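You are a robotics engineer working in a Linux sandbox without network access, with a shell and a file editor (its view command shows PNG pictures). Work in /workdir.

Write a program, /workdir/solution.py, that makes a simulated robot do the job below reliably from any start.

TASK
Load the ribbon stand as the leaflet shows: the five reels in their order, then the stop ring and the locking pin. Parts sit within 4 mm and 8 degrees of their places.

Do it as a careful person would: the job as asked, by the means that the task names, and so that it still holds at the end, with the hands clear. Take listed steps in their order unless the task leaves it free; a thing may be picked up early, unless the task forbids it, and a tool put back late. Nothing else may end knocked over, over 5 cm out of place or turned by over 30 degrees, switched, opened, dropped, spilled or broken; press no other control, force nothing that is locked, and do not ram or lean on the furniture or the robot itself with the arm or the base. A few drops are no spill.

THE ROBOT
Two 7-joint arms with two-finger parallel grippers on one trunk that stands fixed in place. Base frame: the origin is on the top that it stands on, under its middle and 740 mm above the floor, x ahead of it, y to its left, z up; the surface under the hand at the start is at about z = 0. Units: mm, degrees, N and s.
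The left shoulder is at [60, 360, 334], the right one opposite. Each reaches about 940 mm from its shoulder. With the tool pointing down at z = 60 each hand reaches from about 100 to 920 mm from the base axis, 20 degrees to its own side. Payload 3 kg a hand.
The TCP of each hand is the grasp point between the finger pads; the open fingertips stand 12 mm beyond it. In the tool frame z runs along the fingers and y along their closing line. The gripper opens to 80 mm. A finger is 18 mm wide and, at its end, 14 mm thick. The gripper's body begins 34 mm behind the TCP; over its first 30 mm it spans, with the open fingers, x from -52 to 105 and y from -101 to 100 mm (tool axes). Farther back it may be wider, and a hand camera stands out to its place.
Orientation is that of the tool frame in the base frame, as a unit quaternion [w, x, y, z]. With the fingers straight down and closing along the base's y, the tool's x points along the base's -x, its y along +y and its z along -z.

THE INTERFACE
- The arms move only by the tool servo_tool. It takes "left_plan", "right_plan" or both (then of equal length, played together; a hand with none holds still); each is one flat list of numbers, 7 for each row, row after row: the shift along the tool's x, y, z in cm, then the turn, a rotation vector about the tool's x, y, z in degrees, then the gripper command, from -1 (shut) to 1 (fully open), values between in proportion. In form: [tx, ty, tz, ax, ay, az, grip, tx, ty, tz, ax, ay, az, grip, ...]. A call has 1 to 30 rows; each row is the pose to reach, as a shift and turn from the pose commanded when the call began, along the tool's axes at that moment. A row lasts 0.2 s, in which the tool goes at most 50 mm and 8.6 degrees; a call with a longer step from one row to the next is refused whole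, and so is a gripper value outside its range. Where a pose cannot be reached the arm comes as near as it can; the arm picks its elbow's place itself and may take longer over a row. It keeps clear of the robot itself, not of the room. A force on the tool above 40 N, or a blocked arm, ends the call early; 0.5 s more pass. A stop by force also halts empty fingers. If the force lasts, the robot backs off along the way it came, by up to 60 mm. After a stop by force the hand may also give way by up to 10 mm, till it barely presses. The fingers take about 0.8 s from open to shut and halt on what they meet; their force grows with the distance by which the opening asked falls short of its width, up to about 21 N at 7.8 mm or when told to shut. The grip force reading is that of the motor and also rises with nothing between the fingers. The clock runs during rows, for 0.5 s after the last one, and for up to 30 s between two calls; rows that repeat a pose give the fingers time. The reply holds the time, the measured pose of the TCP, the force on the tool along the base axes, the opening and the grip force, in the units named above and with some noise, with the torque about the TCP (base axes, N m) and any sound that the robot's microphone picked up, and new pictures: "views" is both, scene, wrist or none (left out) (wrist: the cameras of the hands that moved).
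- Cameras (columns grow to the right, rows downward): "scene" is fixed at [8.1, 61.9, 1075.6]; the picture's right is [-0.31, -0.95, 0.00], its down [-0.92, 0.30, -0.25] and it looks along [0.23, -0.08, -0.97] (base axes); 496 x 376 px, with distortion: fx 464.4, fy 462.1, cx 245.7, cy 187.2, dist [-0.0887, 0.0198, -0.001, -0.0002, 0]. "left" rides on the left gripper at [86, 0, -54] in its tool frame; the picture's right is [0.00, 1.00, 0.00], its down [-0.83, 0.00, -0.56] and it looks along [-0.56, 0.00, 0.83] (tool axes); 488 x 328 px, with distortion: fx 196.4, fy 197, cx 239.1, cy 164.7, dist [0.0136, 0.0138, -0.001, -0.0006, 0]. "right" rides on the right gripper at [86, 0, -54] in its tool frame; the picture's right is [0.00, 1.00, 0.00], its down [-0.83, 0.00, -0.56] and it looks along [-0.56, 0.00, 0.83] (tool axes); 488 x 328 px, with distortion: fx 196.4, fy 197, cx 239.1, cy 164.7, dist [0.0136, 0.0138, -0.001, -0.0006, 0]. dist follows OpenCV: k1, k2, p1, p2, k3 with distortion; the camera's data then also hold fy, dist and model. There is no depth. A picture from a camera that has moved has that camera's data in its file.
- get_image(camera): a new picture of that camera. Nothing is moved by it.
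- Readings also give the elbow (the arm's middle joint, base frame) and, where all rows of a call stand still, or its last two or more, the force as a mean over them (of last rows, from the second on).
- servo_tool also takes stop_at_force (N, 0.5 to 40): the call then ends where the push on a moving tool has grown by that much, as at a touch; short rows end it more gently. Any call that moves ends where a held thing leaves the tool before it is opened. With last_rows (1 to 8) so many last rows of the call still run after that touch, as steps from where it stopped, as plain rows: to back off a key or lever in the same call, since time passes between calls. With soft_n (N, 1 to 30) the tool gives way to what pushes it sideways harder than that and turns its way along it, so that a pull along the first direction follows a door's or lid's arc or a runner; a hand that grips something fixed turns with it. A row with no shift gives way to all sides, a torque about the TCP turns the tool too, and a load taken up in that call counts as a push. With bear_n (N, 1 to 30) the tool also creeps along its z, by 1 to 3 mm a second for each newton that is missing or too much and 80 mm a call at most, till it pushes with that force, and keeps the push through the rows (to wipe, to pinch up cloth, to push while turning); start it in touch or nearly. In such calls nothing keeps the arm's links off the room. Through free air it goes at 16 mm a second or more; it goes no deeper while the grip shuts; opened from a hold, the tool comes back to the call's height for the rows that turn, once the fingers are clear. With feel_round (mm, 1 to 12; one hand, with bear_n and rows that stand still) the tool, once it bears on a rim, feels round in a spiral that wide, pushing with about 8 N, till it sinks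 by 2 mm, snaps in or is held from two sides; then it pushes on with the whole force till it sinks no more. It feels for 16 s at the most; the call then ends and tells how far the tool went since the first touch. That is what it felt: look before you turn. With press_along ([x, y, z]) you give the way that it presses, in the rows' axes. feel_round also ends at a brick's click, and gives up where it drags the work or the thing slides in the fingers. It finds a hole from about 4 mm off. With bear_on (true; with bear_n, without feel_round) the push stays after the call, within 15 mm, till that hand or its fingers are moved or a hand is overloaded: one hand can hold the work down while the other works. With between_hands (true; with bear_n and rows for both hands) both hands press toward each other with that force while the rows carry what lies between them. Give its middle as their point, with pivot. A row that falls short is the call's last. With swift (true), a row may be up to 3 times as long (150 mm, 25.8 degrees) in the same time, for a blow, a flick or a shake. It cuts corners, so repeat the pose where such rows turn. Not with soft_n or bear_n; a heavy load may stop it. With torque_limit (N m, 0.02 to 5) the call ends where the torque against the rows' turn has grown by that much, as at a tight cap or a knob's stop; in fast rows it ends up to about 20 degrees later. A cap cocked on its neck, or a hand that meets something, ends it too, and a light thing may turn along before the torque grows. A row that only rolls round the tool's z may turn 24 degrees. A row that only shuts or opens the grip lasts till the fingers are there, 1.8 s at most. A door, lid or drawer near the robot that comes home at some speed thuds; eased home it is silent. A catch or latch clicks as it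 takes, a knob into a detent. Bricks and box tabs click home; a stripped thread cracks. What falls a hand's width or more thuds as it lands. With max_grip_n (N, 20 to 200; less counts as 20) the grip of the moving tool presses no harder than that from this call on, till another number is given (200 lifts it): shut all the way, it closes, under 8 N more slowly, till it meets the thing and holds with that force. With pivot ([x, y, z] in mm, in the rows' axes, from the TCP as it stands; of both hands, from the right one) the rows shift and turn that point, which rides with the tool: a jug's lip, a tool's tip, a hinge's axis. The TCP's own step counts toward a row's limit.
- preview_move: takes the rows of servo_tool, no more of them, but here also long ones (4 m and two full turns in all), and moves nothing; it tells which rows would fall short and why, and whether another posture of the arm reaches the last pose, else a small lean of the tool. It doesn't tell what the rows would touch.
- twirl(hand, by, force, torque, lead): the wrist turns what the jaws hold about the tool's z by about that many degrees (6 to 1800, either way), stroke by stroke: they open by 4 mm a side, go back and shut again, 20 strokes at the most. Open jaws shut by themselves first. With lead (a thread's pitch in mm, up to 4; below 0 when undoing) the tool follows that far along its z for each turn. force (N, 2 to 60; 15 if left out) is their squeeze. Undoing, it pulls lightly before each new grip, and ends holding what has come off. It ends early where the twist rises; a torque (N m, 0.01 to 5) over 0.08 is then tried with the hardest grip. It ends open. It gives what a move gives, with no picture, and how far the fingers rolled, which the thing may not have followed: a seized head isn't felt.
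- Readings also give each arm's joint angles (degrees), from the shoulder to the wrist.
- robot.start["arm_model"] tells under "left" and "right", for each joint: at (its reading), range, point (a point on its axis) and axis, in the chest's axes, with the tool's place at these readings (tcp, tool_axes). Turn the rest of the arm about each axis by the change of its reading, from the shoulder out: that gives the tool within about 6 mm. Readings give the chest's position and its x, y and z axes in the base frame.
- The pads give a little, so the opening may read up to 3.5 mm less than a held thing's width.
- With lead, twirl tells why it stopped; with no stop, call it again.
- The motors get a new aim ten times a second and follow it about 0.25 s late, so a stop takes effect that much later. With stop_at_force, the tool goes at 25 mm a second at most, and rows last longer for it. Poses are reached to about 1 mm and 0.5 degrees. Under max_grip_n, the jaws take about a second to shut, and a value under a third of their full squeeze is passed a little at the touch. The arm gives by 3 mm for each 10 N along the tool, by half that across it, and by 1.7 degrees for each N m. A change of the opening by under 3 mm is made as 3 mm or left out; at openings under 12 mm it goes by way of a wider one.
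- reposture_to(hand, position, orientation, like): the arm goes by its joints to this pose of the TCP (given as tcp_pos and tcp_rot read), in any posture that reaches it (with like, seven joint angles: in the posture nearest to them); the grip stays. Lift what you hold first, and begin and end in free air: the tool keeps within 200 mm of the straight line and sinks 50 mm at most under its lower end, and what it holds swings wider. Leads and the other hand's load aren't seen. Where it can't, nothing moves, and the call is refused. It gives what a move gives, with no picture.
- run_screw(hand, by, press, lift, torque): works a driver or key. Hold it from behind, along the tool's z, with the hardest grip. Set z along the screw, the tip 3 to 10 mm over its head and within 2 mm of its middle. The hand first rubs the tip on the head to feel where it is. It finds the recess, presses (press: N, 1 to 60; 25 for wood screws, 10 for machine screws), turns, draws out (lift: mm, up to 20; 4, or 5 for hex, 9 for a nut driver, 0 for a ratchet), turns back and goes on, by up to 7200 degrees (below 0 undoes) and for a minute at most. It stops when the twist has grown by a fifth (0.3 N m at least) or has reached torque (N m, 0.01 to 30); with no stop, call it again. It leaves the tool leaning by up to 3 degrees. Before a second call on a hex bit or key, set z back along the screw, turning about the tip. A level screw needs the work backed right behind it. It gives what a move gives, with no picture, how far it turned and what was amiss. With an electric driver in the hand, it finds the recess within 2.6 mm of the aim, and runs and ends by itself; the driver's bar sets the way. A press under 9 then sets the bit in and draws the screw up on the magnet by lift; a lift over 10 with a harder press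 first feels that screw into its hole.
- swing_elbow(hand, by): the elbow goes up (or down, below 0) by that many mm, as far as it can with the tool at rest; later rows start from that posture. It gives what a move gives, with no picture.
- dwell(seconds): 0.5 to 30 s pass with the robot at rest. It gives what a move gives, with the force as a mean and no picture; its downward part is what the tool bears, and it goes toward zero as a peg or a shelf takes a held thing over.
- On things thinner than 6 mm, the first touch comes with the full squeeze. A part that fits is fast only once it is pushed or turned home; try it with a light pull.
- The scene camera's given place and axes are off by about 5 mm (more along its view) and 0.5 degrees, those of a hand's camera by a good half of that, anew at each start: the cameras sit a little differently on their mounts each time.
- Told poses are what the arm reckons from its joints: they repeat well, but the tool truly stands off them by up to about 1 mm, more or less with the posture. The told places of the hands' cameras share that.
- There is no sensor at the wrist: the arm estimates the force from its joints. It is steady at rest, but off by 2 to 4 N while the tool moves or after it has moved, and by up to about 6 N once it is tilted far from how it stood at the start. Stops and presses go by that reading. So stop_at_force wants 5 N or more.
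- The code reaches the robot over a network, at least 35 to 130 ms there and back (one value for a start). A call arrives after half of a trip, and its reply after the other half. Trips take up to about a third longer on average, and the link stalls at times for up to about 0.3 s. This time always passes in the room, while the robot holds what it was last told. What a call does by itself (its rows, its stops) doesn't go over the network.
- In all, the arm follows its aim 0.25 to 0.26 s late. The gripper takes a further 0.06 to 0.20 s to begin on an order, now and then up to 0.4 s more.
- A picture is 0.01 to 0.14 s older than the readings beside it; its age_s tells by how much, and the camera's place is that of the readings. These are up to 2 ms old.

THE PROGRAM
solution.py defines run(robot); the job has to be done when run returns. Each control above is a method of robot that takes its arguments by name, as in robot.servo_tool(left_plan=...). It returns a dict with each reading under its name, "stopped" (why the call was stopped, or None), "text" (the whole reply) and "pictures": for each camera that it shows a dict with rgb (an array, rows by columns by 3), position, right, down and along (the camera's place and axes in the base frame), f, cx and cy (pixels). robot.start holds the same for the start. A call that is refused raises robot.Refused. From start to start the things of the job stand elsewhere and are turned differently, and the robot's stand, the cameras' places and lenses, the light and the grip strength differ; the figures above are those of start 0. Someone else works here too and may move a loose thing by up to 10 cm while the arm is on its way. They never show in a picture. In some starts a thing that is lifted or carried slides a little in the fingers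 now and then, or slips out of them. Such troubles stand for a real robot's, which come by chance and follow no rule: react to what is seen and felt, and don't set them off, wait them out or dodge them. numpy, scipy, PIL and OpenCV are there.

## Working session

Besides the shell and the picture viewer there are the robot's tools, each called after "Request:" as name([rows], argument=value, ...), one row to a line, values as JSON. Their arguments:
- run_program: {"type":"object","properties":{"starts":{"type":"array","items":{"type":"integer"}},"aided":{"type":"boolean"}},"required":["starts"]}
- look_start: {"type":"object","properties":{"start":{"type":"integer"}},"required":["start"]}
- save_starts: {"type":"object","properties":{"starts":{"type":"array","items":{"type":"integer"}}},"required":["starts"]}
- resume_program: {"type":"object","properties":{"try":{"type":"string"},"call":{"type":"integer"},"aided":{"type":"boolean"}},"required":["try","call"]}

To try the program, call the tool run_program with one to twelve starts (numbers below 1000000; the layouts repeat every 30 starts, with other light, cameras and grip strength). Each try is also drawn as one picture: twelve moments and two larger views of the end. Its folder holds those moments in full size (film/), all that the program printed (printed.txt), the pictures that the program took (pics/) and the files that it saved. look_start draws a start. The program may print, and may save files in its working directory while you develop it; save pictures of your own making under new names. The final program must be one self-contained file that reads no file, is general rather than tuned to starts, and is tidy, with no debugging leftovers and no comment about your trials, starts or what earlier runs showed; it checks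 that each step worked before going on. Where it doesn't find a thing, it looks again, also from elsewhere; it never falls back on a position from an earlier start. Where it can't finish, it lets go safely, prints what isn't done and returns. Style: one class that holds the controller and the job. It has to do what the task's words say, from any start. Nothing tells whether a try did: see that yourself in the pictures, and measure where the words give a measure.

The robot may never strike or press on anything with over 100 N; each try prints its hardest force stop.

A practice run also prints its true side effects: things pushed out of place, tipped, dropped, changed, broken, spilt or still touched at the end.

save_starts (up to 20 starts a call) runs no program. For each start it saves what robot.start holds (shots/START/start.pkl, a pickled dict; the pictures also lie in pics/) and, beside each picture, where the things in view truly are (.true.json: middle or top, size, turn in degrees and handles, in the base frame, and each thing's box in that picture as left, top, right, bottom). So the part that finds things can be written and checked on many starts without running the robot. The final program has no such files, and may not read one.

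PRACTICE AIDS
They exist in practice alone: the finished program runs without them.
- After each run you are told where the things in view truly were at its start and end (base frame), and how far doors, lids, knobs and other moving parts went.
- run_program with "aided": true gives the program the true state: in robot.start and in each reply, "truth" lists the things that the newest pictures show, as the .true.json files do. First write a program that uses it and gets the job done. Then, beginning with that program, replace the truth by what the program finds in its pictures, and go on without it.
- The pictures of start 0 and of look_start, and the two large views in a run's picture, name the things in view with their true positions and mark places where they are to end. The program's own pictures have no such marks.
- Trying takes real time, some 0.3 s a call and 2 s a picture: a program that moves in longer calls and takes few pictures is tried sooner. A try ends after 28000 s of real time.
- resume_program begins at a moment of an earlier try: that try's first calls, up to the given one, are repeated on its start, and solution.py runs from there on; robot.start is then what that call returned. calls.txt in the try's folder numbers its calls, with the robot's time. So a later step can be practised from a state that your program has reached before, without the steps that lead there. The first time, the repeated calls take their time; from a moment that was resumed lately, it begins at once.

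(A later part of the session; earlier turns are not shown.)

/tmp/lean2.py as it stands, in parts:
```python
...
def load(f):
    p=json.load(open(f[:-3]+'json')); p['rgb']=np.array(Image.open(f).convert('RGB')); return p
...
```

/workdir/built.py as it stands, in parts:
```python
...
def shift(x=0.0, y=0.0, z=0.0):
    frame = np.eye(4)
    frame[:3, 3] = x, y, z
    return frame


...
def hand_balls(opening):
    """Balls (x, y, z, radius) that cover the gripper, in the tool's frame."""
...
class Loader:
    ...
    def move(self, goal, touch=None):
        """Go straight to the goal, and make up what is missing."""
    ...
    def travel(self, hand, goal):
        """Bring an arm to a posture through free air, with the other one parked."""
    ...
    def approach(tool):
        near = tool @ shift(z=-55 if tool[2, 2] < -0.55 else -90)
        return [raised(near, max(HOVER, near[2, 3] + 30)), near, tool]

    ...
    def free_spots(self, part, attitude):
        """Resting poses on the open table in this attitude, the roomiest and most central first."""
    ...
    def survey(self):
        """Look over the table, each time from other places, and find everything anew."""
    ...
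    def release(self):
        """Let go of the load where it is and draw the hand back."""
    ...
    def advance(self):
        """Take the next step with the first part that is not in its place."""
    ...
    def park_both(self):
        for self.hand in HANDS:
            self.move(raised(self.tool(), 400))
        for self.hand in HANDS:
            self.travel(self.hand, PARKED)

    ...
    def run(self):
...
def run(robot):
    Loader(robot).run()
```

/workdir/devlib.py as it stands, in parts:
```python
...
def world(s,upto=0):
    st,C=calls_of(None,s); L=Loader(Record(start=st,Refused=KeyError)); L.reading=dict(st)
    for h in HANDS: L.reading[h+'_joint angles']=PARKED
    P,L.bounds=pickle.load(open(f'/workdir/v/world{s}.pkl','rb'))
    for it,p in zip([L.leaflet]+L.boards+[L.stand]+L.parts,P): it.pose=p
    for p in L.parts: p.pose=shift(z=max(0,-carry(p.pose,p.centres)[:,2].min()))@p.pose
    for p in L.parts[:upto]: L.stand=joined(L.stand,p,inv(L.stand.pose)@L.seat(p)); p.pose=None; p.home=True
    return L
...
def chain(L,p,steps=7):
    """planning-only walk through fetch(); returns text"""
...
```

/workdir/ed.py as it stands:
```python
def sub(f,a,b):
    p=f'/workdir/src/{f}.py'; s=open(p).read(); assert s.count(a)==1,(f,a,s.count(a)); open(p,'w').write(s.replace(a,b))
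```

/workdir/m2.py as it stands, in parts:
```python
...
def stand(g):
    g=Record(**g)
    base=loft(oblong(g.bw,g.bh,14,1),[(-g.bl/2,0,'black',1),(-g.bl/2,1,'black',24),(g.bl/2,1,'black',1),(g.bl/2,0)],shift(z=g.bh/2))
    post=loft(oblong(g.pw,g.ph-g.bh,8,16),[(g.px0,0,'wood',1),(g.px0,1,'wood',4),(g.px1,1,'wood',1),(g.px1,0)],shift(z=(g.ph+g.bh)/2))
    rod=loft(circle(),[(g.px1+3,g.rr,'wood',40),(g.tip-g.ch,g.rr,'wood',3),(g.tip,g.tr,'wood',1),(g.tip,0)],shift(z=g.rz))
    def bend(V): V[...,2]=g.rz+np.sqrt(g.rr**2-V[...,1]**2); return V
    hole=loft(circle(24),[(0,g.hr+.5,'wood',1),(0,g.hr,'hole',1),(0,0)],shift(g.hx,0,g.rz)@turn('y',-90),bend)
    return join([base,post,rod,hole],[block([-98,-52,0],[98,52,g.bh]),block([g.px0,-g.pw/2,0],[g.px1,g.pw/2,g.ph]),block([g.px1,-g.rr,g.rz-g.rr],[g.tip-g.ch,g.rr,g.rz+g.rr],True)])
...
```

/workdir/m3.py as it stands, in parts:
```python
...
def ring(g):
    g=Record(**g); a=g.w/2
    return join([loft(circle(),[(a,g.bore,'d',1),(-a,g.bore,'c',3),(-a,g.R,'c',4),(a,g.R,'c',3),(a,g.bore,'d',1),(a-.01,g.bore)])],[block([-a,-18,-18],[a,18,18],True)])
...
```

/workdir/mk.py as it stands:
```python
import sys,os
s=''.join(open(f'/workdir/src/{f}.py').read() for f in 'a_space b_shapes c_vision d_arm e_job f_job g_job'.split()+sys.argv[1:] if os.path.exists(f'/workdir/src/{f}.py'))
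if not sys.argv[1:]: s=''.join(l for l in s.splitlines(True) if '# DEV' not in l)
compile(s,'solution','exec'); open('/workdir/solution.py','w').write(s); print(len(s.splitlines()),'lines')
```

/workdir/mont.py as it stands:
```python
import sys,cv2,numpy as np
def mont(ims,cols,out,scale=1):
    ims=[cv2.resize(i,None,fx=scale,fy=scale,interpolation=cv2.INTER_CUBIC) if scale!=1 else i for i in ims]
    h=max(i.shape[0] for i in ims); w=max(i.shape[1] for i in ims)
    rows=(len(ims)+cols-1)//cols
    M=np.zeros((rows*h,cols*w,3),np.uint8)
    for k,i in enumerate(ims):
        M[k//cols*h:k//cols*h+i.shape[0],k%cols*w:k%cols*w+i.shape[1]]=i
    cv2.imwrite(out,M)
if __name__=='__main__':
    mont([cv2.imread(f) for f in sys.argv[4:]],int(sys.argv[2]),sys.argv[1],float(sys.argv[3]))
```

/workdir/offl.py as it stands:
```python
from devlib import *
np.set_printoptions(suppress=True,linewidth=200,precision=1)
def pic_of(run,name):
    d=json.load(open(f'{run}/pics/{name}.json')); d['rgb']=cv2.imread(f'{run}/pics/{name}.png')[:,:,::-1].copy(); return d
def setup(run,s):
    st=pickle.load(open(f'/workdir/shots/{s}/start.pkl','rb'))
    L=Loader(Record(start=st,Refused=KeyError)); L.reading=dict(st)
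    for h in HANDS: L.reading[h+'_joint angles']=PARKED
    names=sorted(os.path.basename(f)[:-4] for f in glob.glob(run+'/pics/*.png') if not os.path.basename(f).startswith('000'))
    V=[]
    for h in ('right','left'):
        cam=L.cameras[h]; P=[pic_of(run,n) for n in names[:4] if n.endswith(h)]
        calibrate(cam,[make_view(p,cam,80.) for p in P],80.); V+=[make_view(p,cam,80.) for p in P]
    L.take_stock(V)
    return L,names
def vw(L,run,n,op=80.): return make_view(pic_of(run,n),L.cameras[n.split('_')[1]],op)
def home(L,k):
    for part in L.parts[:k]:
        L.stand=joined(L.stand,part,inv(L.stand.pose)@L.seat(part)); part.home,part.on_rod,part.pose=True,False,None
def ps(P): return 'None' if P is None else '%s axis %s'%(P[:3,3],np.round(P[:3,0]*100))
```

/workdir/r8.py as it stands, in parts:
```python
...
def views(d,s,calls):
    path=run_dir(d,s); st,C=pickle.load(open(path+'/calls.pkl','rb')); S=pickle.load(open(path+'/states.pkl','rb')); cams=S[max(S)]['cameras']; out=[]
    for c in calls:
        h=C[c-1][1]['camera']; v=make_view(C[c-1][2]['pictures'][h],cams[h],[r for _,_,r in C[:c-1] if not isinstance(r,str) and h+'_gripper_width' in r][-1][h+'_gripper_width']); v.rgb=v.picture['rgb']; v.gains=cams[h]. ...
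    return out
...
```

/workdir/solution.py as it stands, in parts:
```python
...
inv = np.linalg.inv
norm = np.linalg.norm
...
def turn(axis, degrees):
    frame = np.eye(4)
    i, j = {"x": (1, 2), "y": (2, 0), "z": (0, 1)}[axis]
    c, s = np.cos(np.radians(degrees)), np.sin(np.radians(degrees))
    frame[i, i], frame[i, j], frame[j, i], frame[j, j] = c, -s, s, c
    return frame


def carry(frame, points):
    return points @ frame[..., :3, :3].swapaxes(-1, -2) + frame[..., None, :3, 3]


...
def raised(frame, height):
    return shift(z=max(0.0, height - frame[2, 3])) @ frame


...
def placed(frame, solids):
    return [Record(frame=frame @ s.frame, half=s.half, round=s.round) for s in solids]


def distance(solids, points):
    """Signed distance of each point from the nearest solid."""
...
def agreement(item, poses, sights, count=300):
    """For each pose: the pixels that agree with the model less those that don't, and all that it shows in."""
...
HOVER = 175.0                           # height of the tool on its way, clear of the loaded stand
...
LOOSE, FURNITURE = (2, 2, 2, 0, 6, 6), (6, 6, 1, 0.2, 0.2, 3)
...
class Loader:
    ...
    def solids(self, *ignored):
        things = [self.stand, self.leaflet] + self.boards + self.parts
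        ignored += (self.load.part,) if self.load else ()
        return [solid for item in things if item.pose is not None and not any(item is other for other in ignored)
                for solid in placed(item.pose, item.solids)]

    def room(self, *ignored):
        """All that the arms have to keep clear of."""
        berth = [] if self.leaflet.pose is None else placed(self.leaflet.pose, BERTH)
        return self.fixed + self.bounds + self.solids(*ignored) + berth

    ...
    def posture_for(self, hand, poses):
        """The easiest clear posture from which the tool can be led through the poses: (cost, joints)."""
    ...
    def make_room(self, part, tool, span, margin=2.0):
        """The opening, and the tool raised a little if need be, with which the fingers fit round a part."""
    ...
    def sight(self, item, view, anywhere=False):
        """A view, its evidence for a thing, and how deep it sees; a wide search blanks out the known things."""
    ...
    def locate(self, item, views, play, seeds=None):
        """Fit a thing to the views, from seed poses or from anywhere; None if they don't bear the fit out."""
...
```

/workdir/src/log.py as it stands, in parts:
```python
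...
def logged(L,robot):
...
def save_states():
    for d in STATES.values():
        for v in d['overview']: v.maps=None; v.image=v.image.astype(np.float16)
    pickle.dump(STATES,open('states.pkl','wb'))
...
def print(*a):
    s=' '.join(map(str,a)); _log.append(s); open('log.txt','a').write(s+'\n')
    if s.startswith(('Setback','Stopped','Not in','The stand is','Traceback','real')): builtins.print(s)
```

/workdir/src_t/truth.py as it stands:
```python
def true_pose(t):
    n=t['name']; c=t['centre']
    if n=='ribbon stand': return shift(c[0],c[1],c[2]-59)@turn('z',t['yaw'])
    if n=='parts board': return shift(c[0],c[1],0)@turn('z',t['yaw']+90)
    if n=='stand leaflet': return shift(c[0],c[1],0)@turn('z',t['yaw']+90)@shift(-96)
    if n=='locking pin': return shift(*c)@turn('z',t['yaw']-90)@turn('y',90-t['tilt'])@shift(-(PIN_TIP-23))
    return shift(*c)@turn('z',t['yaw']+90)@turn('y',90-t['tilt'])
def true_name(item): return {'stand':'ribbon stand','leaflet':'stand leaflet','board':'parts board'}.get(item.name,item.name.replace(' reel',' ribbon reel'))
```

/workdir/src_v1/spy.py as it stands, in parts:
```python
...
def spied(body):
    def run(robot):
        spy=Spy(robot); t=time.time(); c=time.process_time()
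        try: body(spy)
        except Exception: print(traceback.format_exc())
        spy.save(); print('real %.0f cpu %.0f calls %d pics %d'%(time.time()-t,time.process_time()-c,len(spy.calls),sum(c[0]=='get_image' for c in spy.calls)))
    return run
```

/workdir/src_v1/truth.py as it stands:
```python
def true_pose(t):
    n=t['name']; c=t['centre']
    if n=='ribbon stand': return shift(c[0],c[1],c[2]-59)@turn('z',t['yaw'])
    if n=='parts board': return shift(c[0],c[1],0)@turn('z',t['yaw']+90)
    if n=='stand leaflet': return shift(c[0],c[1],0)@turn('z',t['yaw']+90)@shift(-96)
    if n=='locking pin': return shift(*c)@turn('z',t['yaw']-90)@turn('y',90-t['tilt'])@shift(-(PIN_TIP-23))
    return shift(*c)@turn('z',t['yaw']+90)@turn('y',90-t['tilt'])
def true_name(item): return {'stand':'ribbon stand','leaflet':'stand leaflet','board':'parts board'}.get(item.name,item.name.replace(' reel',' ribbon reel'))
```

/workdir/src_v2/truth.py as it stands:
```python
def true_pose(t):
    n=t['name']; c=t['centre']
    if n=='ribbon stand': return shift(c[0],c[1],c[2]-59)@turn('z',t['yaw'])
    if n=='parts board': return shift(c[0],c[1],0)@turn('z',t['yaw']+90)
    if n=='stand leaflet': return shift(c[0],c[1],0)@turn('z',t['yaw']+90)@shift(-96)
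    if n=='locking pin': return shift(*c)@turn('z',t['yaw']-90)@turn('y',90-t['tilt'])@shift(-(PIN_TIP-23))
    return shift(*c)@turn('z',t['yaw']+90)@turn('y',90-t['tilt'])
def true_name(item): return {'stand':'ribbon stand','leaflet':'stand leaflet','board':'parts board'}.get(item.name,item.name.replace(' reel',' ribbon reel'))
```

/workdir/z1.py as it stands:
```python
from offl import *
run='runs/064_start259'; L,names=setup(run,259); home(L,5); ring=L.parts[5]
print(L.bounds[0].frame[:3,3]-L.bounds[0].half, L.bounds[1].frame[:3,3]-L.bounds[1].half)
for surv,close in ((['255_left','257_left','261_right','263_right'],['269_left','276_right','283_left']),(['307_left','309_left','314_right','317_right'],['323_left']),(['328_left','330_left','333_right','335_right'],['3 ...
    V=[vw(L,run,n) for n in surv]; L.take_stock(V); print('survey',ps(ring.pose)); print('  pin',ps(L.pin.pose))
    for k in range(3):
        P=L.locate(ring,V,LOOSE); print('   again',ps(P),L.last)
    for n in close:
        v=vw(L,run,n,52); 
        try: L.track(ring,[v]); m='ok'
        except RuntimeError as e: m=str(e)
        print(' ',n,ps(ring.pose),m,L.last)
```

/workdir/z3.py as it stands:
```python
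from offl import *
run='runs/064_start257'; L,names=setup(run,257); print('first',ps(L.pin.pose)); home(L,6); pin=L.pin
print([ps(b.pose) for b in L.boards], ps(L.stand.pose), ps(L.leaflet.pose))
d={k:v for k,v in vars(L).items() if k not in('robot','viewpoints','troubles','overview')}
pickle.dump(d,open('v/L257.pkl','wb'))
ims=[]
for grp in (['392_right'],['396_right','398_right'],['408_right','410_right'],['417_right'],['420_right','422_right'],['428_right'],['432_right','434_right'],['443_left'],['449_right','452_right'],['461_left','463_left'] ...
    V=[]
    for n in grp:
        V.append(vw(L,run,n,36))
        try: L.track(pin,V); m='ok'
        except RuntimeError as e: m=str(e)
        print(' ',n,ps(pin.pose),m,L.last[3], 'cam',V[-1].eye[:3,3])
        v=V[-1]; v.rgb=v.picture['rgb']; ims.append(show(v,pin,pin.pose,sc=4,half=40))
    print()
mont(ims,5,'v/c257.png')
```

```bash
cd /workdir; rm -rf src_v2b; cp -r src src_v2b; cp solution.py final_v2.py; cat ed.py; cat > /tmp/e1.py <<'EOF'
import sys; sys.path.insert(0,'/workdir')
from ed import sub
sub('f_job','''    def floor(self, points):
        """The height of the table, a board or the stand's base under each point."""
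        slabs = [placed(item.pose, item.solids[:1]) for item in self.boards + [self.stand]]
        return np.max([2 * slab[0].half[2] * (distance(slab, points * [1, 1, 0] + [0, 0, 6]) < 0) for slab in slabs], 0)
''','''    def slabs(self):
        """The boards and the stand's base."""
        return [placed(item.pose, item.solids[:1])[0] for item in self.boards + [self.stand]]

    def floor(self, points):
        """The height of the table or a slab under each point."""
        return np.max([2 * slab.half[2] * (distance([slab], points * [1, 1, 0] + [0, 0, 6]) < 0) for slab in self.slabs()], 0)

    def astray(self, part, poses):
        """How far each pose has a loose part off its floor, or sunk into a slab that it lies beside."""
        points, floor = carry(poses, part.centres[part.spots[:120]]), self.floor(poses[:, :3, 3])
        lowest = points[..., 2].min(1)
        sunk = np.maximum(0, -distance(self.slabs(), points).min(1) - 2) * (floor == 0)
        return np.abs(lowest - np.clip(lowest, -1, floor + 1)) + sunk

    def may_lean(self, part, pose):
        """On its tip the pin can only stand straight; the other parts need something to lean on."""
        if part is self.pin:
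            return pose[2, 0] > -0.8
        return distance(self.room(part)[1:], pose[:3, 3]) < part.radius + 15
''')
sub('f_job','''            if play is LOOSE:
                lowest = carry(poses, item.centres[item.spots[:120]])[..., 2].min(1)
                astray = np.abs(lowest - np.clip(lowest, -1, self.floor(poses[:, :3, 3]) + 1))
                agree -= area * astray / 10
            return agree
''','''            return agree - area * self.astray(item, poses) / 10 if play is LOOSE else agree
''')
sub('f_job','''        free = [(start, play) for start in starts]
        if item is self.pin and play is LOOSE:      # on its tip it can only stand straight
            free = [(start, play) for start in starts if start[2, 0] > -0.8]
''','''        free = [(start, play) for start in starts if play is not LOOSE or self.may_lean(item, start)]
''')
sub('f_job','''        if pose is None and item.is_part and not item.on_rod:
            pose = self.locate(item, views[-1:], LOOSE)
''','''        if item.is_part and not item.on_rod and (pose is None or len(views) == 1):
            pose = self.reconsider(item, pose, views[-1])
''')
sub('f_job','''    def track(self, item, views):''','''    def reconsider(self, part, pose, view):
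        """Search a near view afresh; the result replaces the pose where it explains clearly more of the same spot."""
        fresh = self.locate(part, [view], LOOSE)
        if pose is None or fresh is None:
            return fresh if pose is None else pose
        old, new = agreement(part, np.array([pose, fresh]), [self.sight(part, view)])[0]
        return fresh if new > 1.15 * old and norm((fresh - pose)[:3, 3]) < 25 else pose

    def track(self, item, views):''')
sub('e_job','''        """The best of the spots, given as (cost, pose), for a hand to put a held part down on."""
        best = Record(cost=np.inf)
        for (cost, spot), roll in itertools.product(spots, (0, 30, -30, 60, -60)):
            tool = spot @ turn("x", roll) @ inv(held)
            cost += (np.degrees(np.arccos(np.clip(-tool[2, 2], -1, 1))) / 30) ** 2
            if cost + 0.5 < best.cost and tool[2, 2] < -0.35:
                tool = self.make_room(part, tool, np.ptp(carry(held, part.centres)[:, 1]))[1]
                if tool is not None:
                    extra, joints = self.posture_for(hand, [raised(tool, HOVER), tool])
                    if cost + extra < best.cost:
                        best = Record(cost=cost + extra, joints=joints, tool=tool)
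        return best
''','''        """The best of the spots, given as (cost, pose), for a hand to put a held part down on.

        Where the hand needs the room, the part is let go a little aslant and rights itself.
        """
        best = Record(cost=np.inf)
        attitudes = [(roll, 0) for roll in (0, 30, -30, 60, -60)] + [(0, 8), (0, -8)]
        for (cost, spot), (roll, slant) in itertools.product(spots, attitudes):
            low = spot @ turn("y", slant) @ turn("x", roll) @ inv(held)
            cost += (np.degrees(np.arccos(np.clip(-low[2, 2], -1, 1))) / 30) ** 2 + abs(slant) / 4
            if cost + 0.5 < best.cost and low[2, 2] < -0.35:
                tool = self.make_room(part, low, np.ptp(carry(held, part.centres)[:, 1]))[1]
                if tool is not None:
                    extra, joints = self.posture_for(hand, [raised(tool, HOVER), tool])
                    extra += (tool - low)[2, 3] / 4
                    if cost + extra < best.cost:
                        best = Record(cost=cost + extra, joints=joints, tool=tool)
        return best
''')
EOF
python3 /tmp/e1.py; (python3 z3.py > /tmp/z3.txt &  python3 z1.py > /tmp/z1.txt; wait); cut -c1-150 /tmp/z3.txt; cut -c1-100 /tmp/z1.txt
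```

```text
def sub(f,a,b):
    p=f'/workdir/src/{f}.py'; s=open(p).read(); assert s.count(a)==1,(f,a,s.count(a)); open(p,'w').write(s.replace(a,b))
first [466.6 142.4  10.5] axis [ 92.  35. -19.]
['[318.3 254.5   0. ] axis [100.  -1.   0.]', '[ 351.8 -222.1    0. ] axis [-100.   -6.    0.]'] [349.9   6.    0. ] axis [91. 41.  0.] [518.5  17.1  
  392_right [468.5 142.1  10.5] axis [ 92.  34. -19.] ok [0.78, 0.79, 0.74, 0.73, 0.83, 0.81, 0.64, 0.65, 395.0, 395.0, 395.0, 386.0, 399.0, 395.0, 34

  396_right [468.3 141.7  10.3] axis [ 94.  33. -13.] ok [0.88, 0.89, 0.52, 0.5, 0.69, 0.63, 0.44, 307.0, 307.0, 177.0, 184.0, 316.0, 321.0, 275.0] ca
  398_right [468.1 142.    9.8] axis [95. 30. -0.] ok [0.75, 0.75, 0.76, 0.75, 1314.0, 1311.0, 1299.0, 1308.0] cam [488.5 107.4 143.3]

  408_right [464.8 139.5   9.8] axis [96. 28.  0.] ok [0.72, 0.74, 0.45, 0.5, 0.73, 0.71, 0.48, 296.0, 292.0, 181.0, 190.0, 294.0, 289.0, 222.0] cam [
  410_right [464.3 139.1   9.8] axis [95. 31. -0.] ok [0.82, 0.82, 0.83, 0.83, 1271.0, 1273.0, 1271.0, 1269.0] cam [472.5 129.6 150.4]

  417_right [463.9 133.7   9.8] axis [95. 31. -0.] ok [0.76, 0.76, 0.76, 0.78, 0.65, 0.71, 0.29, 0.44, 315.0, 314.0, 313.0, 315.0, 313.0, 320.0, 280.0

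  420_right [463.6 133.9   9.8] axis [95. 31. -0.] ok [0.73, 0.73, 0.36, 0.4, 0.71, 0.64, 350.0, 350.0, 185.0, 181.0, 353.0, 348.0] cam [498.6  81.3 2
  422_right [463.4 133.1  11.2] axis [95. 32. -0.] ok [0.85, 0.83, 0.86, 0.86, 1429.0, 1427.0, 1399.0, 1407.0] cam [498.8  82.1 132.3]

  428_right [463.9 133.    9.8] axis [94. 33.  0.] ok [0.93, 0.86, 0.38, 0.38, 0.68, 0.77, 0.54, 0.5, 280.0, 285.0, 174.0, 173.0, 282.0, 281.0, 215.0,

  432_right [463.8 133.9   9.8] axis [95. 32. -0.] ok [0.84, 0.83, 0.83, 0.86, 0.77, 0.74, 0.55, 0.51, 324.0, 323.0, 326.0, 325.0, 327.0, 329.0, 275.0
  434_right [463.6 133.3  10.8] axis [95. 32. -0.] ok [0.77, 0.77, 0.82, 0.75, 1344.0, 1347.0, 1339.0, 1353.0] cam [497.1  76.4 134.3]

  443_left [463.2 135.9   9.8] axis [94. 33.  0.] ok [0.83, 0.83, 0.86, 0.83, 0.78, 0.85, 0.59, 0.61, 280.0, 281.0, 281.0, 281.0, 288.0, 282.0, 243.0,

  449_right [463.7 133.7   9.8] axis [95. 31. -0.] ok [0.75, 0.72, 0.5, 0.75, 0.61, 0.7, 0.46, 0.34, 325.0, 328.0, 175.0, 330.0, 332.0, 323.0, 239.0, 
  452_right [463.5 132.8  12.4] axis [95. 32. -0.] ok [0.75, 0.76, 0.78, 0.77, 1406.0, 1400.0, 1382.0, 1389.0] cam [497.3  82.8 134.2]

  461_left [460.2 133.6   9.8] axis [95. 30. -0.] ok [0.94, 0.95, 0.55, 0.55, 0.96, 0.97, 398.0, 397.0, 239.0, 206.0, 400.0, 397.0] cam [409.3 242.1 2
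  463_left [460.5 134.3   9.8] axis [95. 31. -0.] ok [0.86, 0.86, 0.87, 0.88, 1120.0, 1114.0, 1107.0, 1117.0] cam [415. 245. 102.]

  472_right [461.5 132.6   9.8] axis [96. 28. -0.] ok [0.85, 0.83, 0.38, 0.83, 0.85, 0.77, 0.61, 334.0, 334.0, 191.0, 334.0, 334.0, 333.0, 306.0] cam 

  479_left [461.1 134.4   9.8] axis [95. 31.  0.] ok [0.88, 0.88, 0.38, 0.41, 0.83, 0.75, 0.43, 268.0, 268.0, 161.0, 157.0, 266.0, 266.0, 218.0] cam [
  481_left [461.2 134.6   9.8] axis [95. 31.  0.] ok [0.92, 0.92, 0.92, 0.92, 1125.0, 1129.0, 1127.0, 1129.0] cam [466.4 122.9 159.2]

  491_right [462.3 122.9   9.8] axis [92. 39. -0.] ok [0.75, 0.74, 0.36, 0.33, 0.71, 0.57, 0.41, 0.41, 322.0, 324.0, 179.0, 179.0, 319.0, 324.0, 261.0

[  730. -2000.     0.] [-2000.   540.     0.]
survey [216.9 -49.2   8.4] axis [  0.  -0. 100.]
  pin [481.1 116.7   9.8] axis [-33. -94.  -0.]
   again [217.  -49.7  14.9] axis [-34. -49. -80.] (np.float64(0.6443661971830986), np.float64(0.757
   again [216.8 -49.3   8.1] axis [  -0.    0. -100.] (np.float64(0.5563380281690141), np.float64(0.
   again [217.2 -49.6  16. ] axis [27. 64. 72.] (np.float64(0.6618181818181819), np.float64(0.769278
  269_left [217.5 -48.6  10.8] axis [  4.   8. 100.] ok (np.float64(0.7115384615384616), np.float64(
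  276_right [218.7 -49.9  14. ] axis [13. 46. 88.] the stop ring has moved (np.float64(0.89423076923
  283_left [218.8 -47.4  15.7] axis [13. 45. 88.] ok (np.float64(0.75), np.float64(0.968893108799491
survey [555.5 261.7  18.8] axis [-100.    1.   -0.]
  pin [480.  117.5  12.3] axis [-27. -93.  25.]
   again [560.4 261.4   7.9] axis [  -0.    0. -100.] (np.float64(0.653179190751445), np.float64(0.5
   again [555.6 261.4  18.6] axis [100.  -1.   0.] (np.float64(0.5126582278481012), np.float64(0.654
   again [556.1 260.   18. ] axis [-78.  63.   0.] (np.float64(0.43506493506493504), np.float64(0.71
  323_left [562.  260.8   6. ] axis [  -0.    0. -100.] the stop ring has moved (np.float64(0.842696
survey [560.7 260.7   7.8] axis [  -0.    0. -100.]
  pin [481.2 117.   10.7] axis [-17. -99.  -0.]
   again [560.8 260.7   7.9] axis [  -0.    0. -100.] (np.float64(0.7622641509433963), np.float64(0.
   again [560.7 260.7   7.8] axis [  -0.    0. -100.] (np.float64(0.7765151515151515), np.float64(0.
   again [560.8 260.8   7.8] axis [  -0.    0. -100.] (np.float64(0.7727272727272727), np.float64(0.
  341_left [562.8 261.4   6.1] axis [  -0.   -0. -100.] ok (np.float64(0.7708333333333334), np.float
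survey [556.1 259.8  18.1] axis [-81.  58.   0.]
  pin [481.3 116.3  10.1] axis [-35. -94.  -0.]
   again [560.4 261.9   7.7] axis [  -0.    0. -100.] (np.float64(0.603448275862069), np.float64(0.5
   again None (np.float64(0.3974358974358974), np.float64(0.6845422993917942), np.float64(292.196016
   again [560.3 261.6   7.9] axis [  -0.    0. -100.] (np.float64(0.5953757225433526), np.float64(0.
  371_right [563.8 259.3   6.6] axis [  -0.   -0. -100.] the stop ring has moved (np.float64(0.96739
survey [560.4 260.8   7.3] axis [  -0.   -0. -100.]
  pin [480.2 116.1  10.9] axis [-15. -99.   0.]
   again [560.5 261.    7.6] axis [  -0.   -0. -100.] (np.float64(0.6654135338345865), np.float64(0.
   again [560.3 260.9   7.4] axis [  0.   0. 100.] (np.float64(0.6654135338345865), np.float64(0.473
   again [560.2 260.7   7.5] axis [  -0.   -0. -100.] (np.float64(0.6840148698884758), np.float64(0.
  391_right [563.7 259.6   6.7] axis [  -0.    0. -100.] ok (np.float64(0.9479166666666666), np.floa
```

View /workdir/v/c257.png

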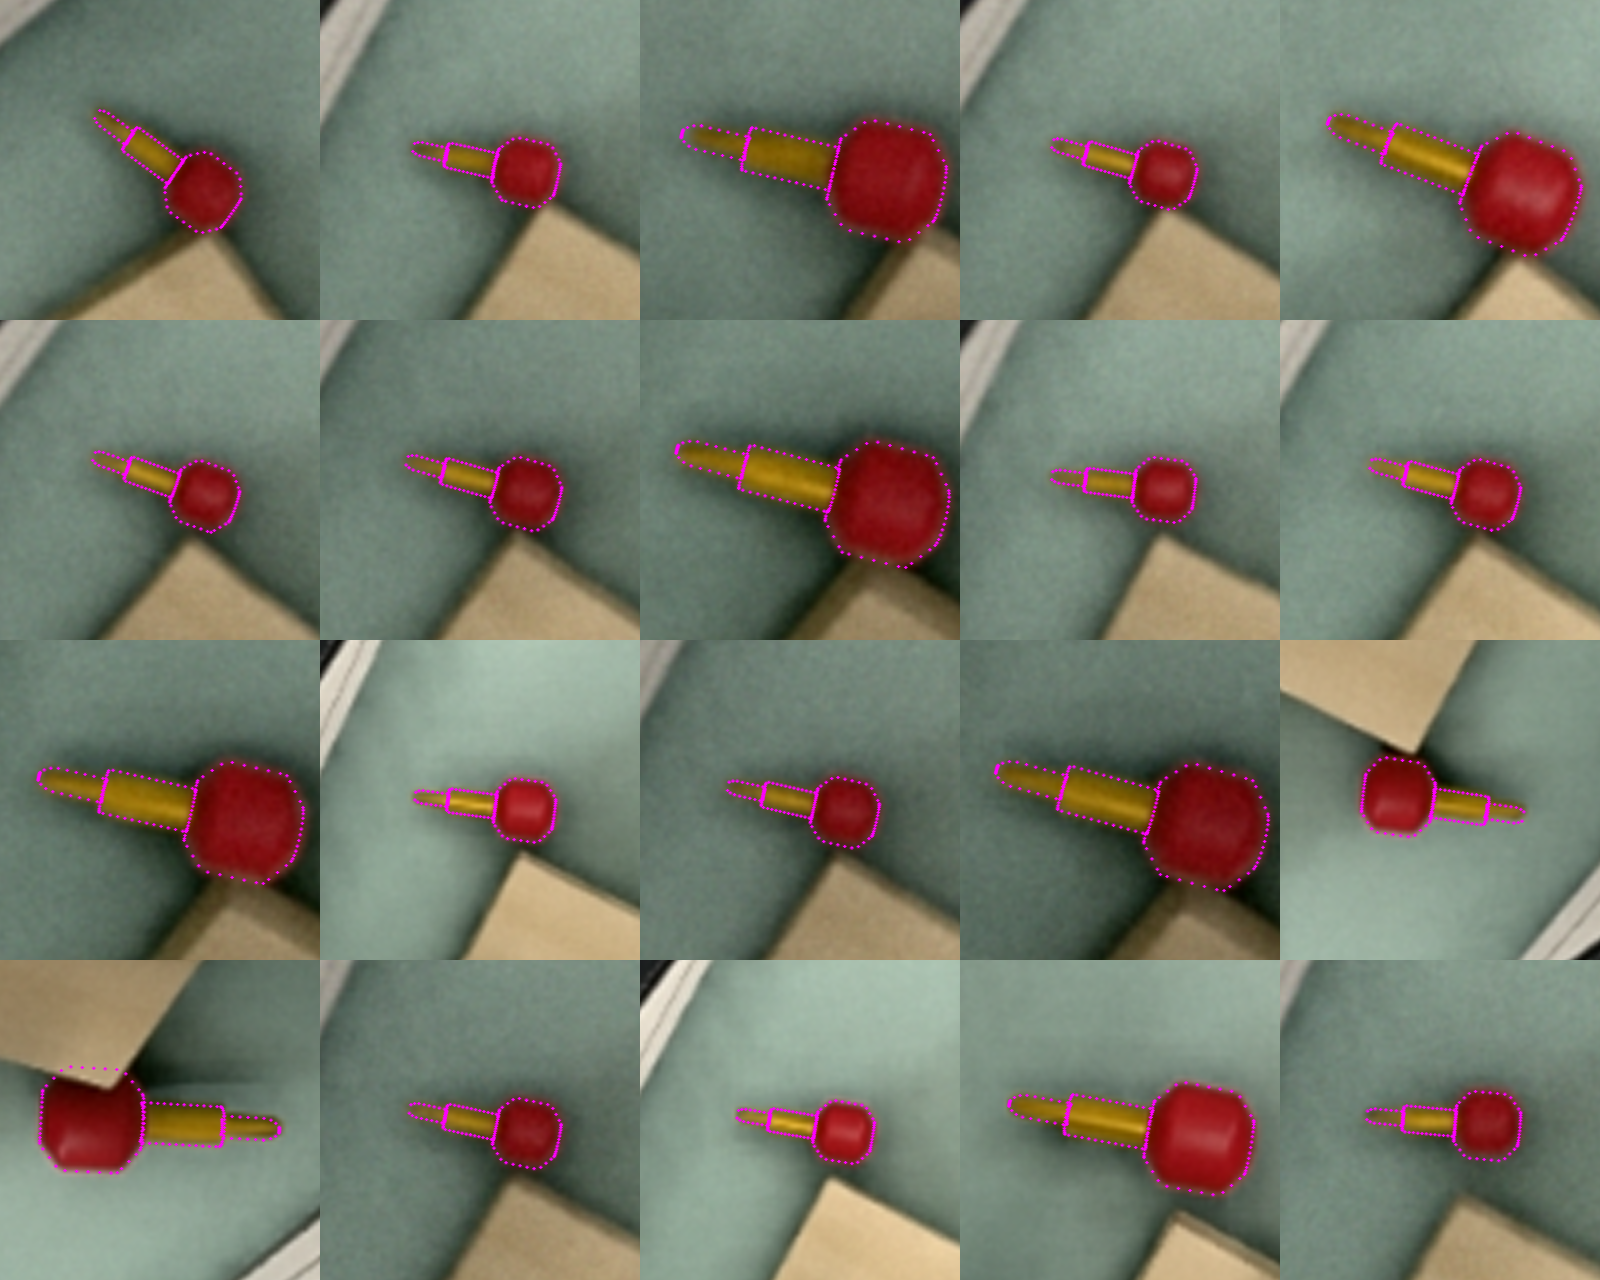

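```bash
cd /workdir; cat > z5.py <<'EOF'
from devlib import *
np.set_printoptions(suppress=True,linewidth=190,precision=0)
for s in eval(sys.argv[1]):
  for k in eval(sys.argv[2]):
    L=world(s,k); p=L.parts[k]; rng=np.random.default_rng(s*10+k); t=time.process_time()
    while True:
        xy=(L.stand.pose@shift(*rng.normal([85,0],[70,80])))[:2,3]
        P=shift(*xy)@turn('z',rng.uniform(0,360))@turn('y',90); pts=carry(P,p.centres)
        f=L.floor(P[None,:3,3]); P=shift(z=f[0]-pts[:,2].min())@P
        if distance(L.room(p),carry(P,p.centres)).min()>-.1: break
    p.pose=P
    print(s,p.name,P[:3,3],chain(L,p),'t%.0f'%(time.process_time()-t),flush=True)
EOF
(timeout 500 python3 z5.py "[30,33,34,38,40,43]" "[5]" > /tmp/a.txt & timeout 500 python3 z5.py "[46,47,49,57,59]" "[5]" > /tmp/b.txt; wait); cat /tmp/a.txt /tmp/b.txt
```

```text
30 stop ring [424.  23.  18.]  | pick r11.8 [ 3. -0.  5.] -> [520. 360.] rim 10.2 | pick l1.3 [0 0] t68
33 stop ring [267. -66.   6.]  | drag 8.6 [-33.  22.] | pick l11.9 [ 0. -0.  6.] -> [480. 300.] flat 12.5 | pick l9.3 [-5. -0.  4.] -> [480. 300.] rim 5.3 | pick l0.9 [0 0] t277
34 stop ring [206. -27.  18.]  | pick r11.7 [ 3. -0.  5.] -> [560. 320.] rim 9.8 | pick l1.3 [0 0] t88
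46 stop ring [122. -90.   6.]  | drag 9.1 [ -7. -39.] | drag 10.8 [-33. -23.] | pick l16.1 [ 3. -0.  5.] -> [380. 380.] rim 12.1 | pick l4.4 [0 0] t429
```

```bash
cd /workdir; cat > /tmp/e2.py <<'EOF'
import sys; sys.path.insert(0,'/workdir')
from ed import sub
sub('e_job','''            balls, rise = hand_balls(span + slack), 0.0
            while rise < most:
''','''            balls = hand_balls(span + slack)
            rise = max(0, margin + 0.1 - np.min(carry(tool, balls[:, :3])[:, 2] - balls[:, 3]))     # off the table
            while rise < most:
''')
EOF
python3 /tmp/e2.py; cat > z6.py <<'EOF'
from devlib import *
import cProfile,pstats
np.set_printoptions(suppress=True,linewidth=190,precision=0)
L=world(33,5); p=L.parts[5]; p.pose=shift(480,300,6)@turn('y',90)
cProfile.run('print(chain(L,p,1))','/tmp/prof'); pstats.Stats('/tmp/prof').sort_stats('cumtime').print_stats(22)
EOF
timeout 250 python3 z6.py | cut -c1-150
```

```text
 | pick r9.8 [-5. -0.  4.] -> [480. 300.] rim 5.4 | ENDLESS
Thu Dec 24 17:52:14 2026    /tmp/prof

         13041281 function calls (13041276 primitive calls) in 50.778 seconds

   Ordered by: cumulative time
   List reduced from 233 to 22 due to restriction <22>

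   ncalls  tottime  percall  cumtime  percall filename:lineno(function)
        1    0.000    0.000   50.778   50.778 {built-in method builtins.exec}
        1    0.000    0.000   50.778   50.778 <string>:1(<module>)
        1    0.000    0.000   50.778   50.778 /workdir/devlib.py:83(chain)
        1    0.000    0.000   50.778   50.778 /workdir/built.py:1472(fetch)
       66    0.094    0.001   44.960    0.681 /workdir/built.py:924(plan_pick)
        1    0.005    0.005   36.833   36.833 /workdir/built.py:1073(plan_shift)
      638    0.090    0.000   36.022    0.056 /workdir/built.py:802(posture_for)
      638    0.317    0.000   24.209    0.038 /workdir/built.py:604(postures_along)
     5106    4.065    0.001   22.969    0.004 /workdir/built.py:587(follow)
       65    0.007    0.000   13.659    0.210 /workdir/built.py:998(plan_fetch)
        1    0.000    0.000   12.784   12.784 /workdir/built.py:1061(good_spots)
       10    0.000    0.000   12.668    1.267 /workdir/built.py:1067(<genexpr>)
       66    0.001    0.000   12.668    0.192 /workdir/built.py:1066(<genexpr>)
    28146    3.558    0.000   12.193    0.000 /workdir/built.py:30(step_between)
      395    1.987    0.005   11.616    0.029 /workdir/built.py:791(clearance)
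     1733    7.777    0.004   10.757    0.006 /workdir/built.py:96(distance)
      935    0.068    0.000    5.825    0.006 /workdir/built.py:880(swept)
     4302    0.140    0.000    5.807    0.001 /workdir/built.py:910(make_room)
       14    0.000    0.000    4.892    0.349 /workdir/built.py:999(<lambda>)
       14    0.001    0.000    4.892    0.349 /workdir/built.py:968(plan_mount)
       14    0.004    0.000    4.883    0.349 /workdir/built.py:952(plan_way_in)
       66    0.841    0.013    4.586    0.069 /workdir/built.py:894(grips)
```

```bash
cd /workdir; cat > /tmp/e3.py <<'EOF'
import sys; sys.path.insert(0,'/workdir')
from ed import sub
sub('e_job','''                if cost < best.cost:
                    extra, joints = self.posture_for(hand, self.approach(tool) + [raised(tool, HOVER)])
''','''                if 1.15 * cost < best.cost:
                    extra, joints = self.posture_for(hand, self.approach(tool) + [raised(tool, HOVER)])
''')
EOF
python3 /tmp/e3.py; cat > src/flat.py <<'EOF'


def flat(robot):
    L=logged(Loader(robot),robot)
    try:
        L.park_both(); L.survey(); ring=L.parts.pop(5); L.parts.insert(0,ring)
        while not L.load:
            try: L.advance()
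            except RuntimeError as e: print('Setback (before)',e)
        held=L.load.frame; best=None
        for spot in L.free_spots(ring,np.eye(4))[4:]:
            for tilt in (30,-30):
                tool=shift(z=6)@spot@turn('y',tilt)@inv(held)
                t=L.make_room(ring,tool,36)[1]
                if t is not None and abs((t-tool)[2,3])<4:
                    c,j=L.posture_for(L.hand,[raised(t,HOVER),t])
                    if c<4: best=(t,j); break
            if best: break
        L.travel(L.hand,best[1]); L.move(best[0],8); L.release(); L.stale=True
        print('Setback FAKE: ring laid flat at',best[0][:2,3],'t',L.reading['time'])
        for _ in range(25):
            if ring.on_rod: break
            try: L.advance()
            except L.troubles as e:
                L.setbacks+=1; print('Setback:',e)
                if L.setbacks>5: break
        print('Setback END on rod:',ring.on_rod,'t',L.reading['time'])
    finally: save_states()
run=spied(flat)
EOF
python3 mk.py truth spy log flat
```

```text
1694 lines
```

Request:
run_program(starts=[30,34,38,43,49,59], aided=true)

```text
start 30: the program ran to its end; ended at 202 s after 89 calls; force stops 0; side effects: none; picture: runs/066_start30/film.png
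truly, at the start (base frame, mm): ribbon stand middle [373.0, -66.0, 59.0], turned 35.0 degrees; red ribbon reel middle [445.0, -362.0, 39.0], turned -180.0 degrees; gold ribbon reel middle [335.0, 110.0, 39.0], turned 180.0 degrees; green ribbon reel middle [359.0, -273.0, 39.0], turned -180.0 degrees; pink ribbon reel middle [425.0, 200.0, 39.0], turned 180.0 degrees; blue ribbon reel middle [275.0, -364.0, 39.0], turned -180.0 degrees; stop ring middle [250.0, 110.0, 30.0], turned 180.0 degrees; locking pin middle [447.0, 275.0, 10.0], turned -90.0 degrees; stand leaflet middle [615.0, -80.0, 133.0], turned -90.0 degrees; parts board middle [340.0, 160.0, 8.0], turned -90.0 degrees; parts board middle [359.0, -318.0, 8.0], turned -90.0 degrees
truly, at the end (base frame, mm): ribbon stand middle [373.0, -66.0, 59.0], turned 35.0 degrees; red ribbon reel middle [445.0, -362.0, 39.0], turned -180.0 degrees; gold ribbon reel middle [335.0, 110.0, 39.0], turned 180.0 degrees; green ribbon reel middle [359.0, -273.0, 39.0], turned -180.0 degrees; pink ribbon reel middle [425.0, 200.0, 39.0], turned 180.0 degrees; blue ribbon reel middle [275.0, -364.0, 39.0], turned -180.0 degrees; stop ring middle [427.0, -28.0, 95.0], turned 126.0 degrees; stand leaflet middle [615.0, -80.0, 133.0], turned -90.0 degrees; parts board middle [340.0, 160.0, 8.0], turned -90.0 degrees; parts board middle [359.0, -318.0, 8.0], turned -90.0 degrees
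Setback FAKE: ring laid flat at [518.4 358.4] t 83.4
Setback END on rod: True t 202.2
real 326 cpu 59 calls 89 pics 19

start 34: the program ran to its end; ended at 202 s after 89 calls; force stops 0; side effects: none; picture: runs/066_start34/film.png
truly, at the start (base frame, mm): ribbon stand middle [280.0, -95.0, 59.0], turned 156.0 degrees; red ribbon reel middle [427.0, -373.0, 39.0], turned 177.0 degrees; gold ribbon reel middle [323.0, 97.0, 39.0], turned -175.0 degrees; green ribbon reel middle [346.0, -279.0, 39.0], turned 177.0 degrees; pink ribbon reel middle [405.0, 194.0, 39.0], turned -175.0 degrees; blue ribbon reel middle [257.0, -365.0, 39.0], turned 177.0 degrees; stop ring middle [239.0, 90.0, 30.0], turned -175.0 degrees; locking pin middle [466.0, 238.0, 10.0], turned 171.0 degrees; stand leaflet middle [615.0, -80.0, 133.0], turned -90.0 degrees; parts board middle [324.0, 147.0, 8.0], turned -85.0 degrees; parts board middle [344.0, -324.0, 8.0], turned -93.0 degrees
truly, at the end (base frame, mm): ribbon stand middle [280.0, -95.0, 59.0], turned 156.0 degrees; red ribbon reel middle [427.0, -373.0, 39.0], turned 177.0 degrees; gold ribbon reel middle [323.0, 97.0, 39.0], turned -175.0 degrees; green ribbon reel middle [346.0, -279.0, 39.0], turned 177.0 degrees; pink ribbon reel middle [405.0, 194.0, 39.0], turned -175.0 degrees; blue ribbon reel middle [257.0, -365.0, 39.0], turned 177.0 degrees; stop ring middle [220.0, -69.0, 95.0], turned 64.0 degrees; locking pin middle [466.0, 238.0, 10.0], turned 171.0 degrees; parts board middle [324.0, 147.0, 8.0], turned -85.0 degrees; parts board middle [344.0, -324.0, 8.0], turned -93.0 degrees; stand leaflet middle [615.0, -80.0, 133.0], turned -90.0 degrees
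Setback FAKE: ring laid flat at [322.7 357.3] t 83.0
Setback END on rod: True t 202.1
real 295 cpu 57 calls 89 pics 19

start 38: the program ran to its end; ended at 203 s after 90 calls; force stops 0; side effects: none; picture: runs/066_start38/film.png
truly, at the start (base frame, mm): ribbon stand middle [301.0, -107.0, 59.0], turned 158.0 degrees; red ribbon reel middle [434.0, -370.0, 39.0], turned -174.0 degrees; gold ribbon reel middle [330.0, 125.0, 39.0], turned -173.0 degrees; green ribbon reel middle [339.0, -290.0, 39.0], turned -174.0 degrees; pink ribbon reel middle [408.0, 225.0, 39.0], turned -173.0 degrees; blue ribbon reel middle [265.0, -389.0, 39.0], turned -174.0 degrees; stop ring middle [246.0, 114.0, 30.0], turned -173.0 degrees; locking pin middle [317.0, -27.0, 10.0], turned 89.0 degrees; stand leaflet middle [609.0, -74.0, 133.0], turned -91.0 degrees; parts board middle [329.0, 175.0, 8.0], turned -83.0 degrees
truly, at the end (base frame, mm): ribbon stand middle [301.0, -107.0, 59.0], turned 158.0 degrees; red ribbon reel middle [434.0, -370.0, 39.0], turned -174.0 degrees; green ribbon reel middle [339.0, -290.0, 39.0], turned -174.0 degrees; pink ribbon reel middle [408.0, 225.0, 39.0], turned -173.0 degrees; blue ribbon reel middle [265.0, -389.0, 39.0], turned -174.0 degrees; stop ring middle [241.0, -82.0, 95.0], turned 68.0 degrees; locking pin middle [317.0, -27.0, 10.0], turned 89.0 degrees; parts board middle [329.0, 175.0, 8.0], turned -83.0 degrees; parts board middle [344.0, -335.0, 8.0], turned -84.0 degrees; stand leaflet middle [609.0, -74.0, 133.0], turned -91.0 degrees
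Setback FAKE: ring laid flat at [558.7 318.7] t 86.8
Setback END on rod: True t 203.2
real 330 cpu 58 calls 90 pics 19

start 43: the program ran to its end; ended at 239 s after 108 calls; force stops 0; side effects: none; picture: runs/066_start43/film.png
truly, at the start (base frame, mm): ribbon stand middle [316.0, -68.0, 59.0], turned -18.0 degrees; red ribbon reel middle [389.0, -375.0, 39.0], turned 179.0 degrees; gold ribbon reel middle [315.0, 176.0, 39.0], turned -90.0 degrees; green ribbon reel middle [306.0, -283.0, 39.0], turned 179.0 degrees; pink ribbon reel middle [225.0, 266.0, 39.0], turned -90.0 degrees; blue ribbon reel middle [219.0, -371.0, 39.0], turned 179.0 degrees; stop ring middle [314.0, 91.0, 30.0], turned -90.0 degrees; locking pin middle [423.0, 202.0, 10.0], turned 80.0 degrees; stand leaflet middle [565.0, -80.0, 133.0], turned -90.0 degrees
truly, at the end (base frame, mm): ribbon stand middle [316.0, -68.0, 59.0], turned -18.0 degrees; red ribbon reel middle [389.0, -375.0, 39.0], turned 179.0 degrees; gold ribbon reel middle [315.0, 175.0, 39.0], turned 89.0 degrees; green ribbon reel middle [306.0, -283.0, 39.0], turned 179.0 degrees; pink ribbon reel middle [225.0, 266.0, 39.0], turned 89.0 degrees; blue ribbon reel middle [219.0, -371.0, 39.0], turned 179.0 degrees; stop ring middle [378.0, -88.0, 95.0], turned -108.0 degrees; locking pin middle [423.0, 202.0, 10.0], turned 80.0 degrees; stand leaflet middle [565.0, -80.0, 133.0], turned -90.0 degrees; parts board middle [305.0, -328.0, 8.0], turned -91.0 degrees; parts board middle [264.0, 181.0, 8.0], turned 0.0 degrees
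Setback (before) the hand met something on its way
Setback FAKE: ring laid flat at [439.8 399.8] t 101.6
Setback: there is no room for the fingers round the stop ring
Setback END on rod: True t 238.8
real 355 cpu 66 calls 108 pics 22

start 49: the program ran to its end; ended at 198 s after 88 calls; force stops 0; side effects: none; picture: runs/066_start49/film.png
truly, at the start (base frame, mm): ribbon stand middle [257.0, -136.0, 59.0], turned 152.0 degrees; red ribbon reel middle [435.0, -420.0, 39.0], turned 176.0 degrees; gold ribbon reel middle [331.0, 53.0, 39.0], turned -171.0 degrees; green ribbon reel middle [357.0, -324.0, 39.0], turned 176.0 degrees; pink ribbon reel middle [406.0, 156.0, 39.0], turned -171.0 degrees; blue ribbon reel middle [266.0, -407.0, 39.0], turned 176.0 degrees; stop ring middle [247.0, 40.0, 30.0], turned -171.0 degrees; locking pin middle [481.0, 103.0, 10.0], turned 170.0 degrees; stand leaflet middle [615.0, -130.0, 133.0], turned -90.0 degrees; parts board middle [329.0, 103.0, 8.0], turned -81.0 degrees; parts board middle [354.0, -369.0, 8.0], turned -94.0 degrees
truly, at the end (base frame, mm): ribbon stand middle [257.0, -136.0, 59.0], turned 152.0 degrees; red ribbon reel middle [435.0, -420.0, 39.0], turned 176.0 degrees; gold ribbon reel middle [331.0, 53.0, 39.0], turned -171.0 degrees; green ribbon reel middle [357.0, -324.0, 39.0], turned 176.0 degrees; pink ribbon reel middle [406.0, 156.0, 39.0], turned -171.0 degrees; blue ribbon reel middle [266.0, -407.0, 39.0], turned 176.0 degrees; stop ring middle [199.0, -105.0, 95.0], turned 62.0 degrees; locking pin middle [481.0, 103.0, 10.0], turned 170.0 degrees; parts board middle [329.0, 103.0, 8.0], turned -81.0 degrees; parts board middle [354.0, -369.0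, 8.0], turned -94.0 degrees; stand leaflet middle [615.0, -130.0, 133.0], turned -90.0 degrees
Setback FAKE: ring laid flat at [543.1 283.1] t 79.7
Setback END on rod: True t 197.9
real 324 cpu 55 calls 88 pics 19

start 59: the program ran to its end; ended at 292 s after 121 calls; force stops 0; side effects: none; picture: runs/066_start59/film.png
truly, at the start (base frame, mm): ribbon stand middle [244.0, -60.0, 59.0], turned 160.0 degrees; red ribbon reel middle [428.0, -357.0, 39.0], turned 174.0 degrees; gold ribbon reel middle [322.0, 99.0, 39.0], turned -179.0 degrees; green ribbon reel middle [352.0, -259.0, 39.0], turned 174.0 degrees; pink ribbon reel middle [411.0, 190.0, 39.0], turned -179.0 degrees; blue ribbon reel middle [259.0, -341.0, 39.0], turned 174.0 degrees; stop ring middle [237.0, 97.0, 30.0], turned -179.0 degrees; locking pin middle [266.0, 188.0, 28.0], turned -89.0 degrees; stand leaflet middle [615.0, -80.0, 133.0], turned -90.0 degrees; parts board middle [348.0, -304.0, 8.0], turned -96.0 degrees
truly, at the end (base frame, mm): ribbon stand middle [244.0, -60.0, 59.0], turned 160.0 degrees; red ribbon reel middle [428.0, -357.0, 39.0], turned 174.0 degrees; gold ribbon reel middle [322.0, 99.0, 39.0], turned -179.0 degrees; green ribbon reel middle [352.0, -259.0, 39.0], turned 174.0 degrees; pink ribbon reel middle [411.0, 190.0, 39.0], turned -179.0 degrees; blue ribbon reel middle [259.0, -341.0, 39.0], turned 174.0 degrees; stop ring middle [182.0, -37.0, 95.0], turned 70.0 degrees; parts board middle [326.0, 149.0, 8.0], turned -89.0 degrees; parts board middle [348.0, -304.0, 8.0], turned -96.0 degrees; stand leaflet middle [615.0, -80.0, 133.0], turned -90.0 degrees
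Setback FAKE: ring laid flat at [538.  338.1] t 84.4
Setback: the stop ring slipped out of the fingers
Setback END on rod: True t 291.5
real 409 cpu 100 calls 121 pics 26
```

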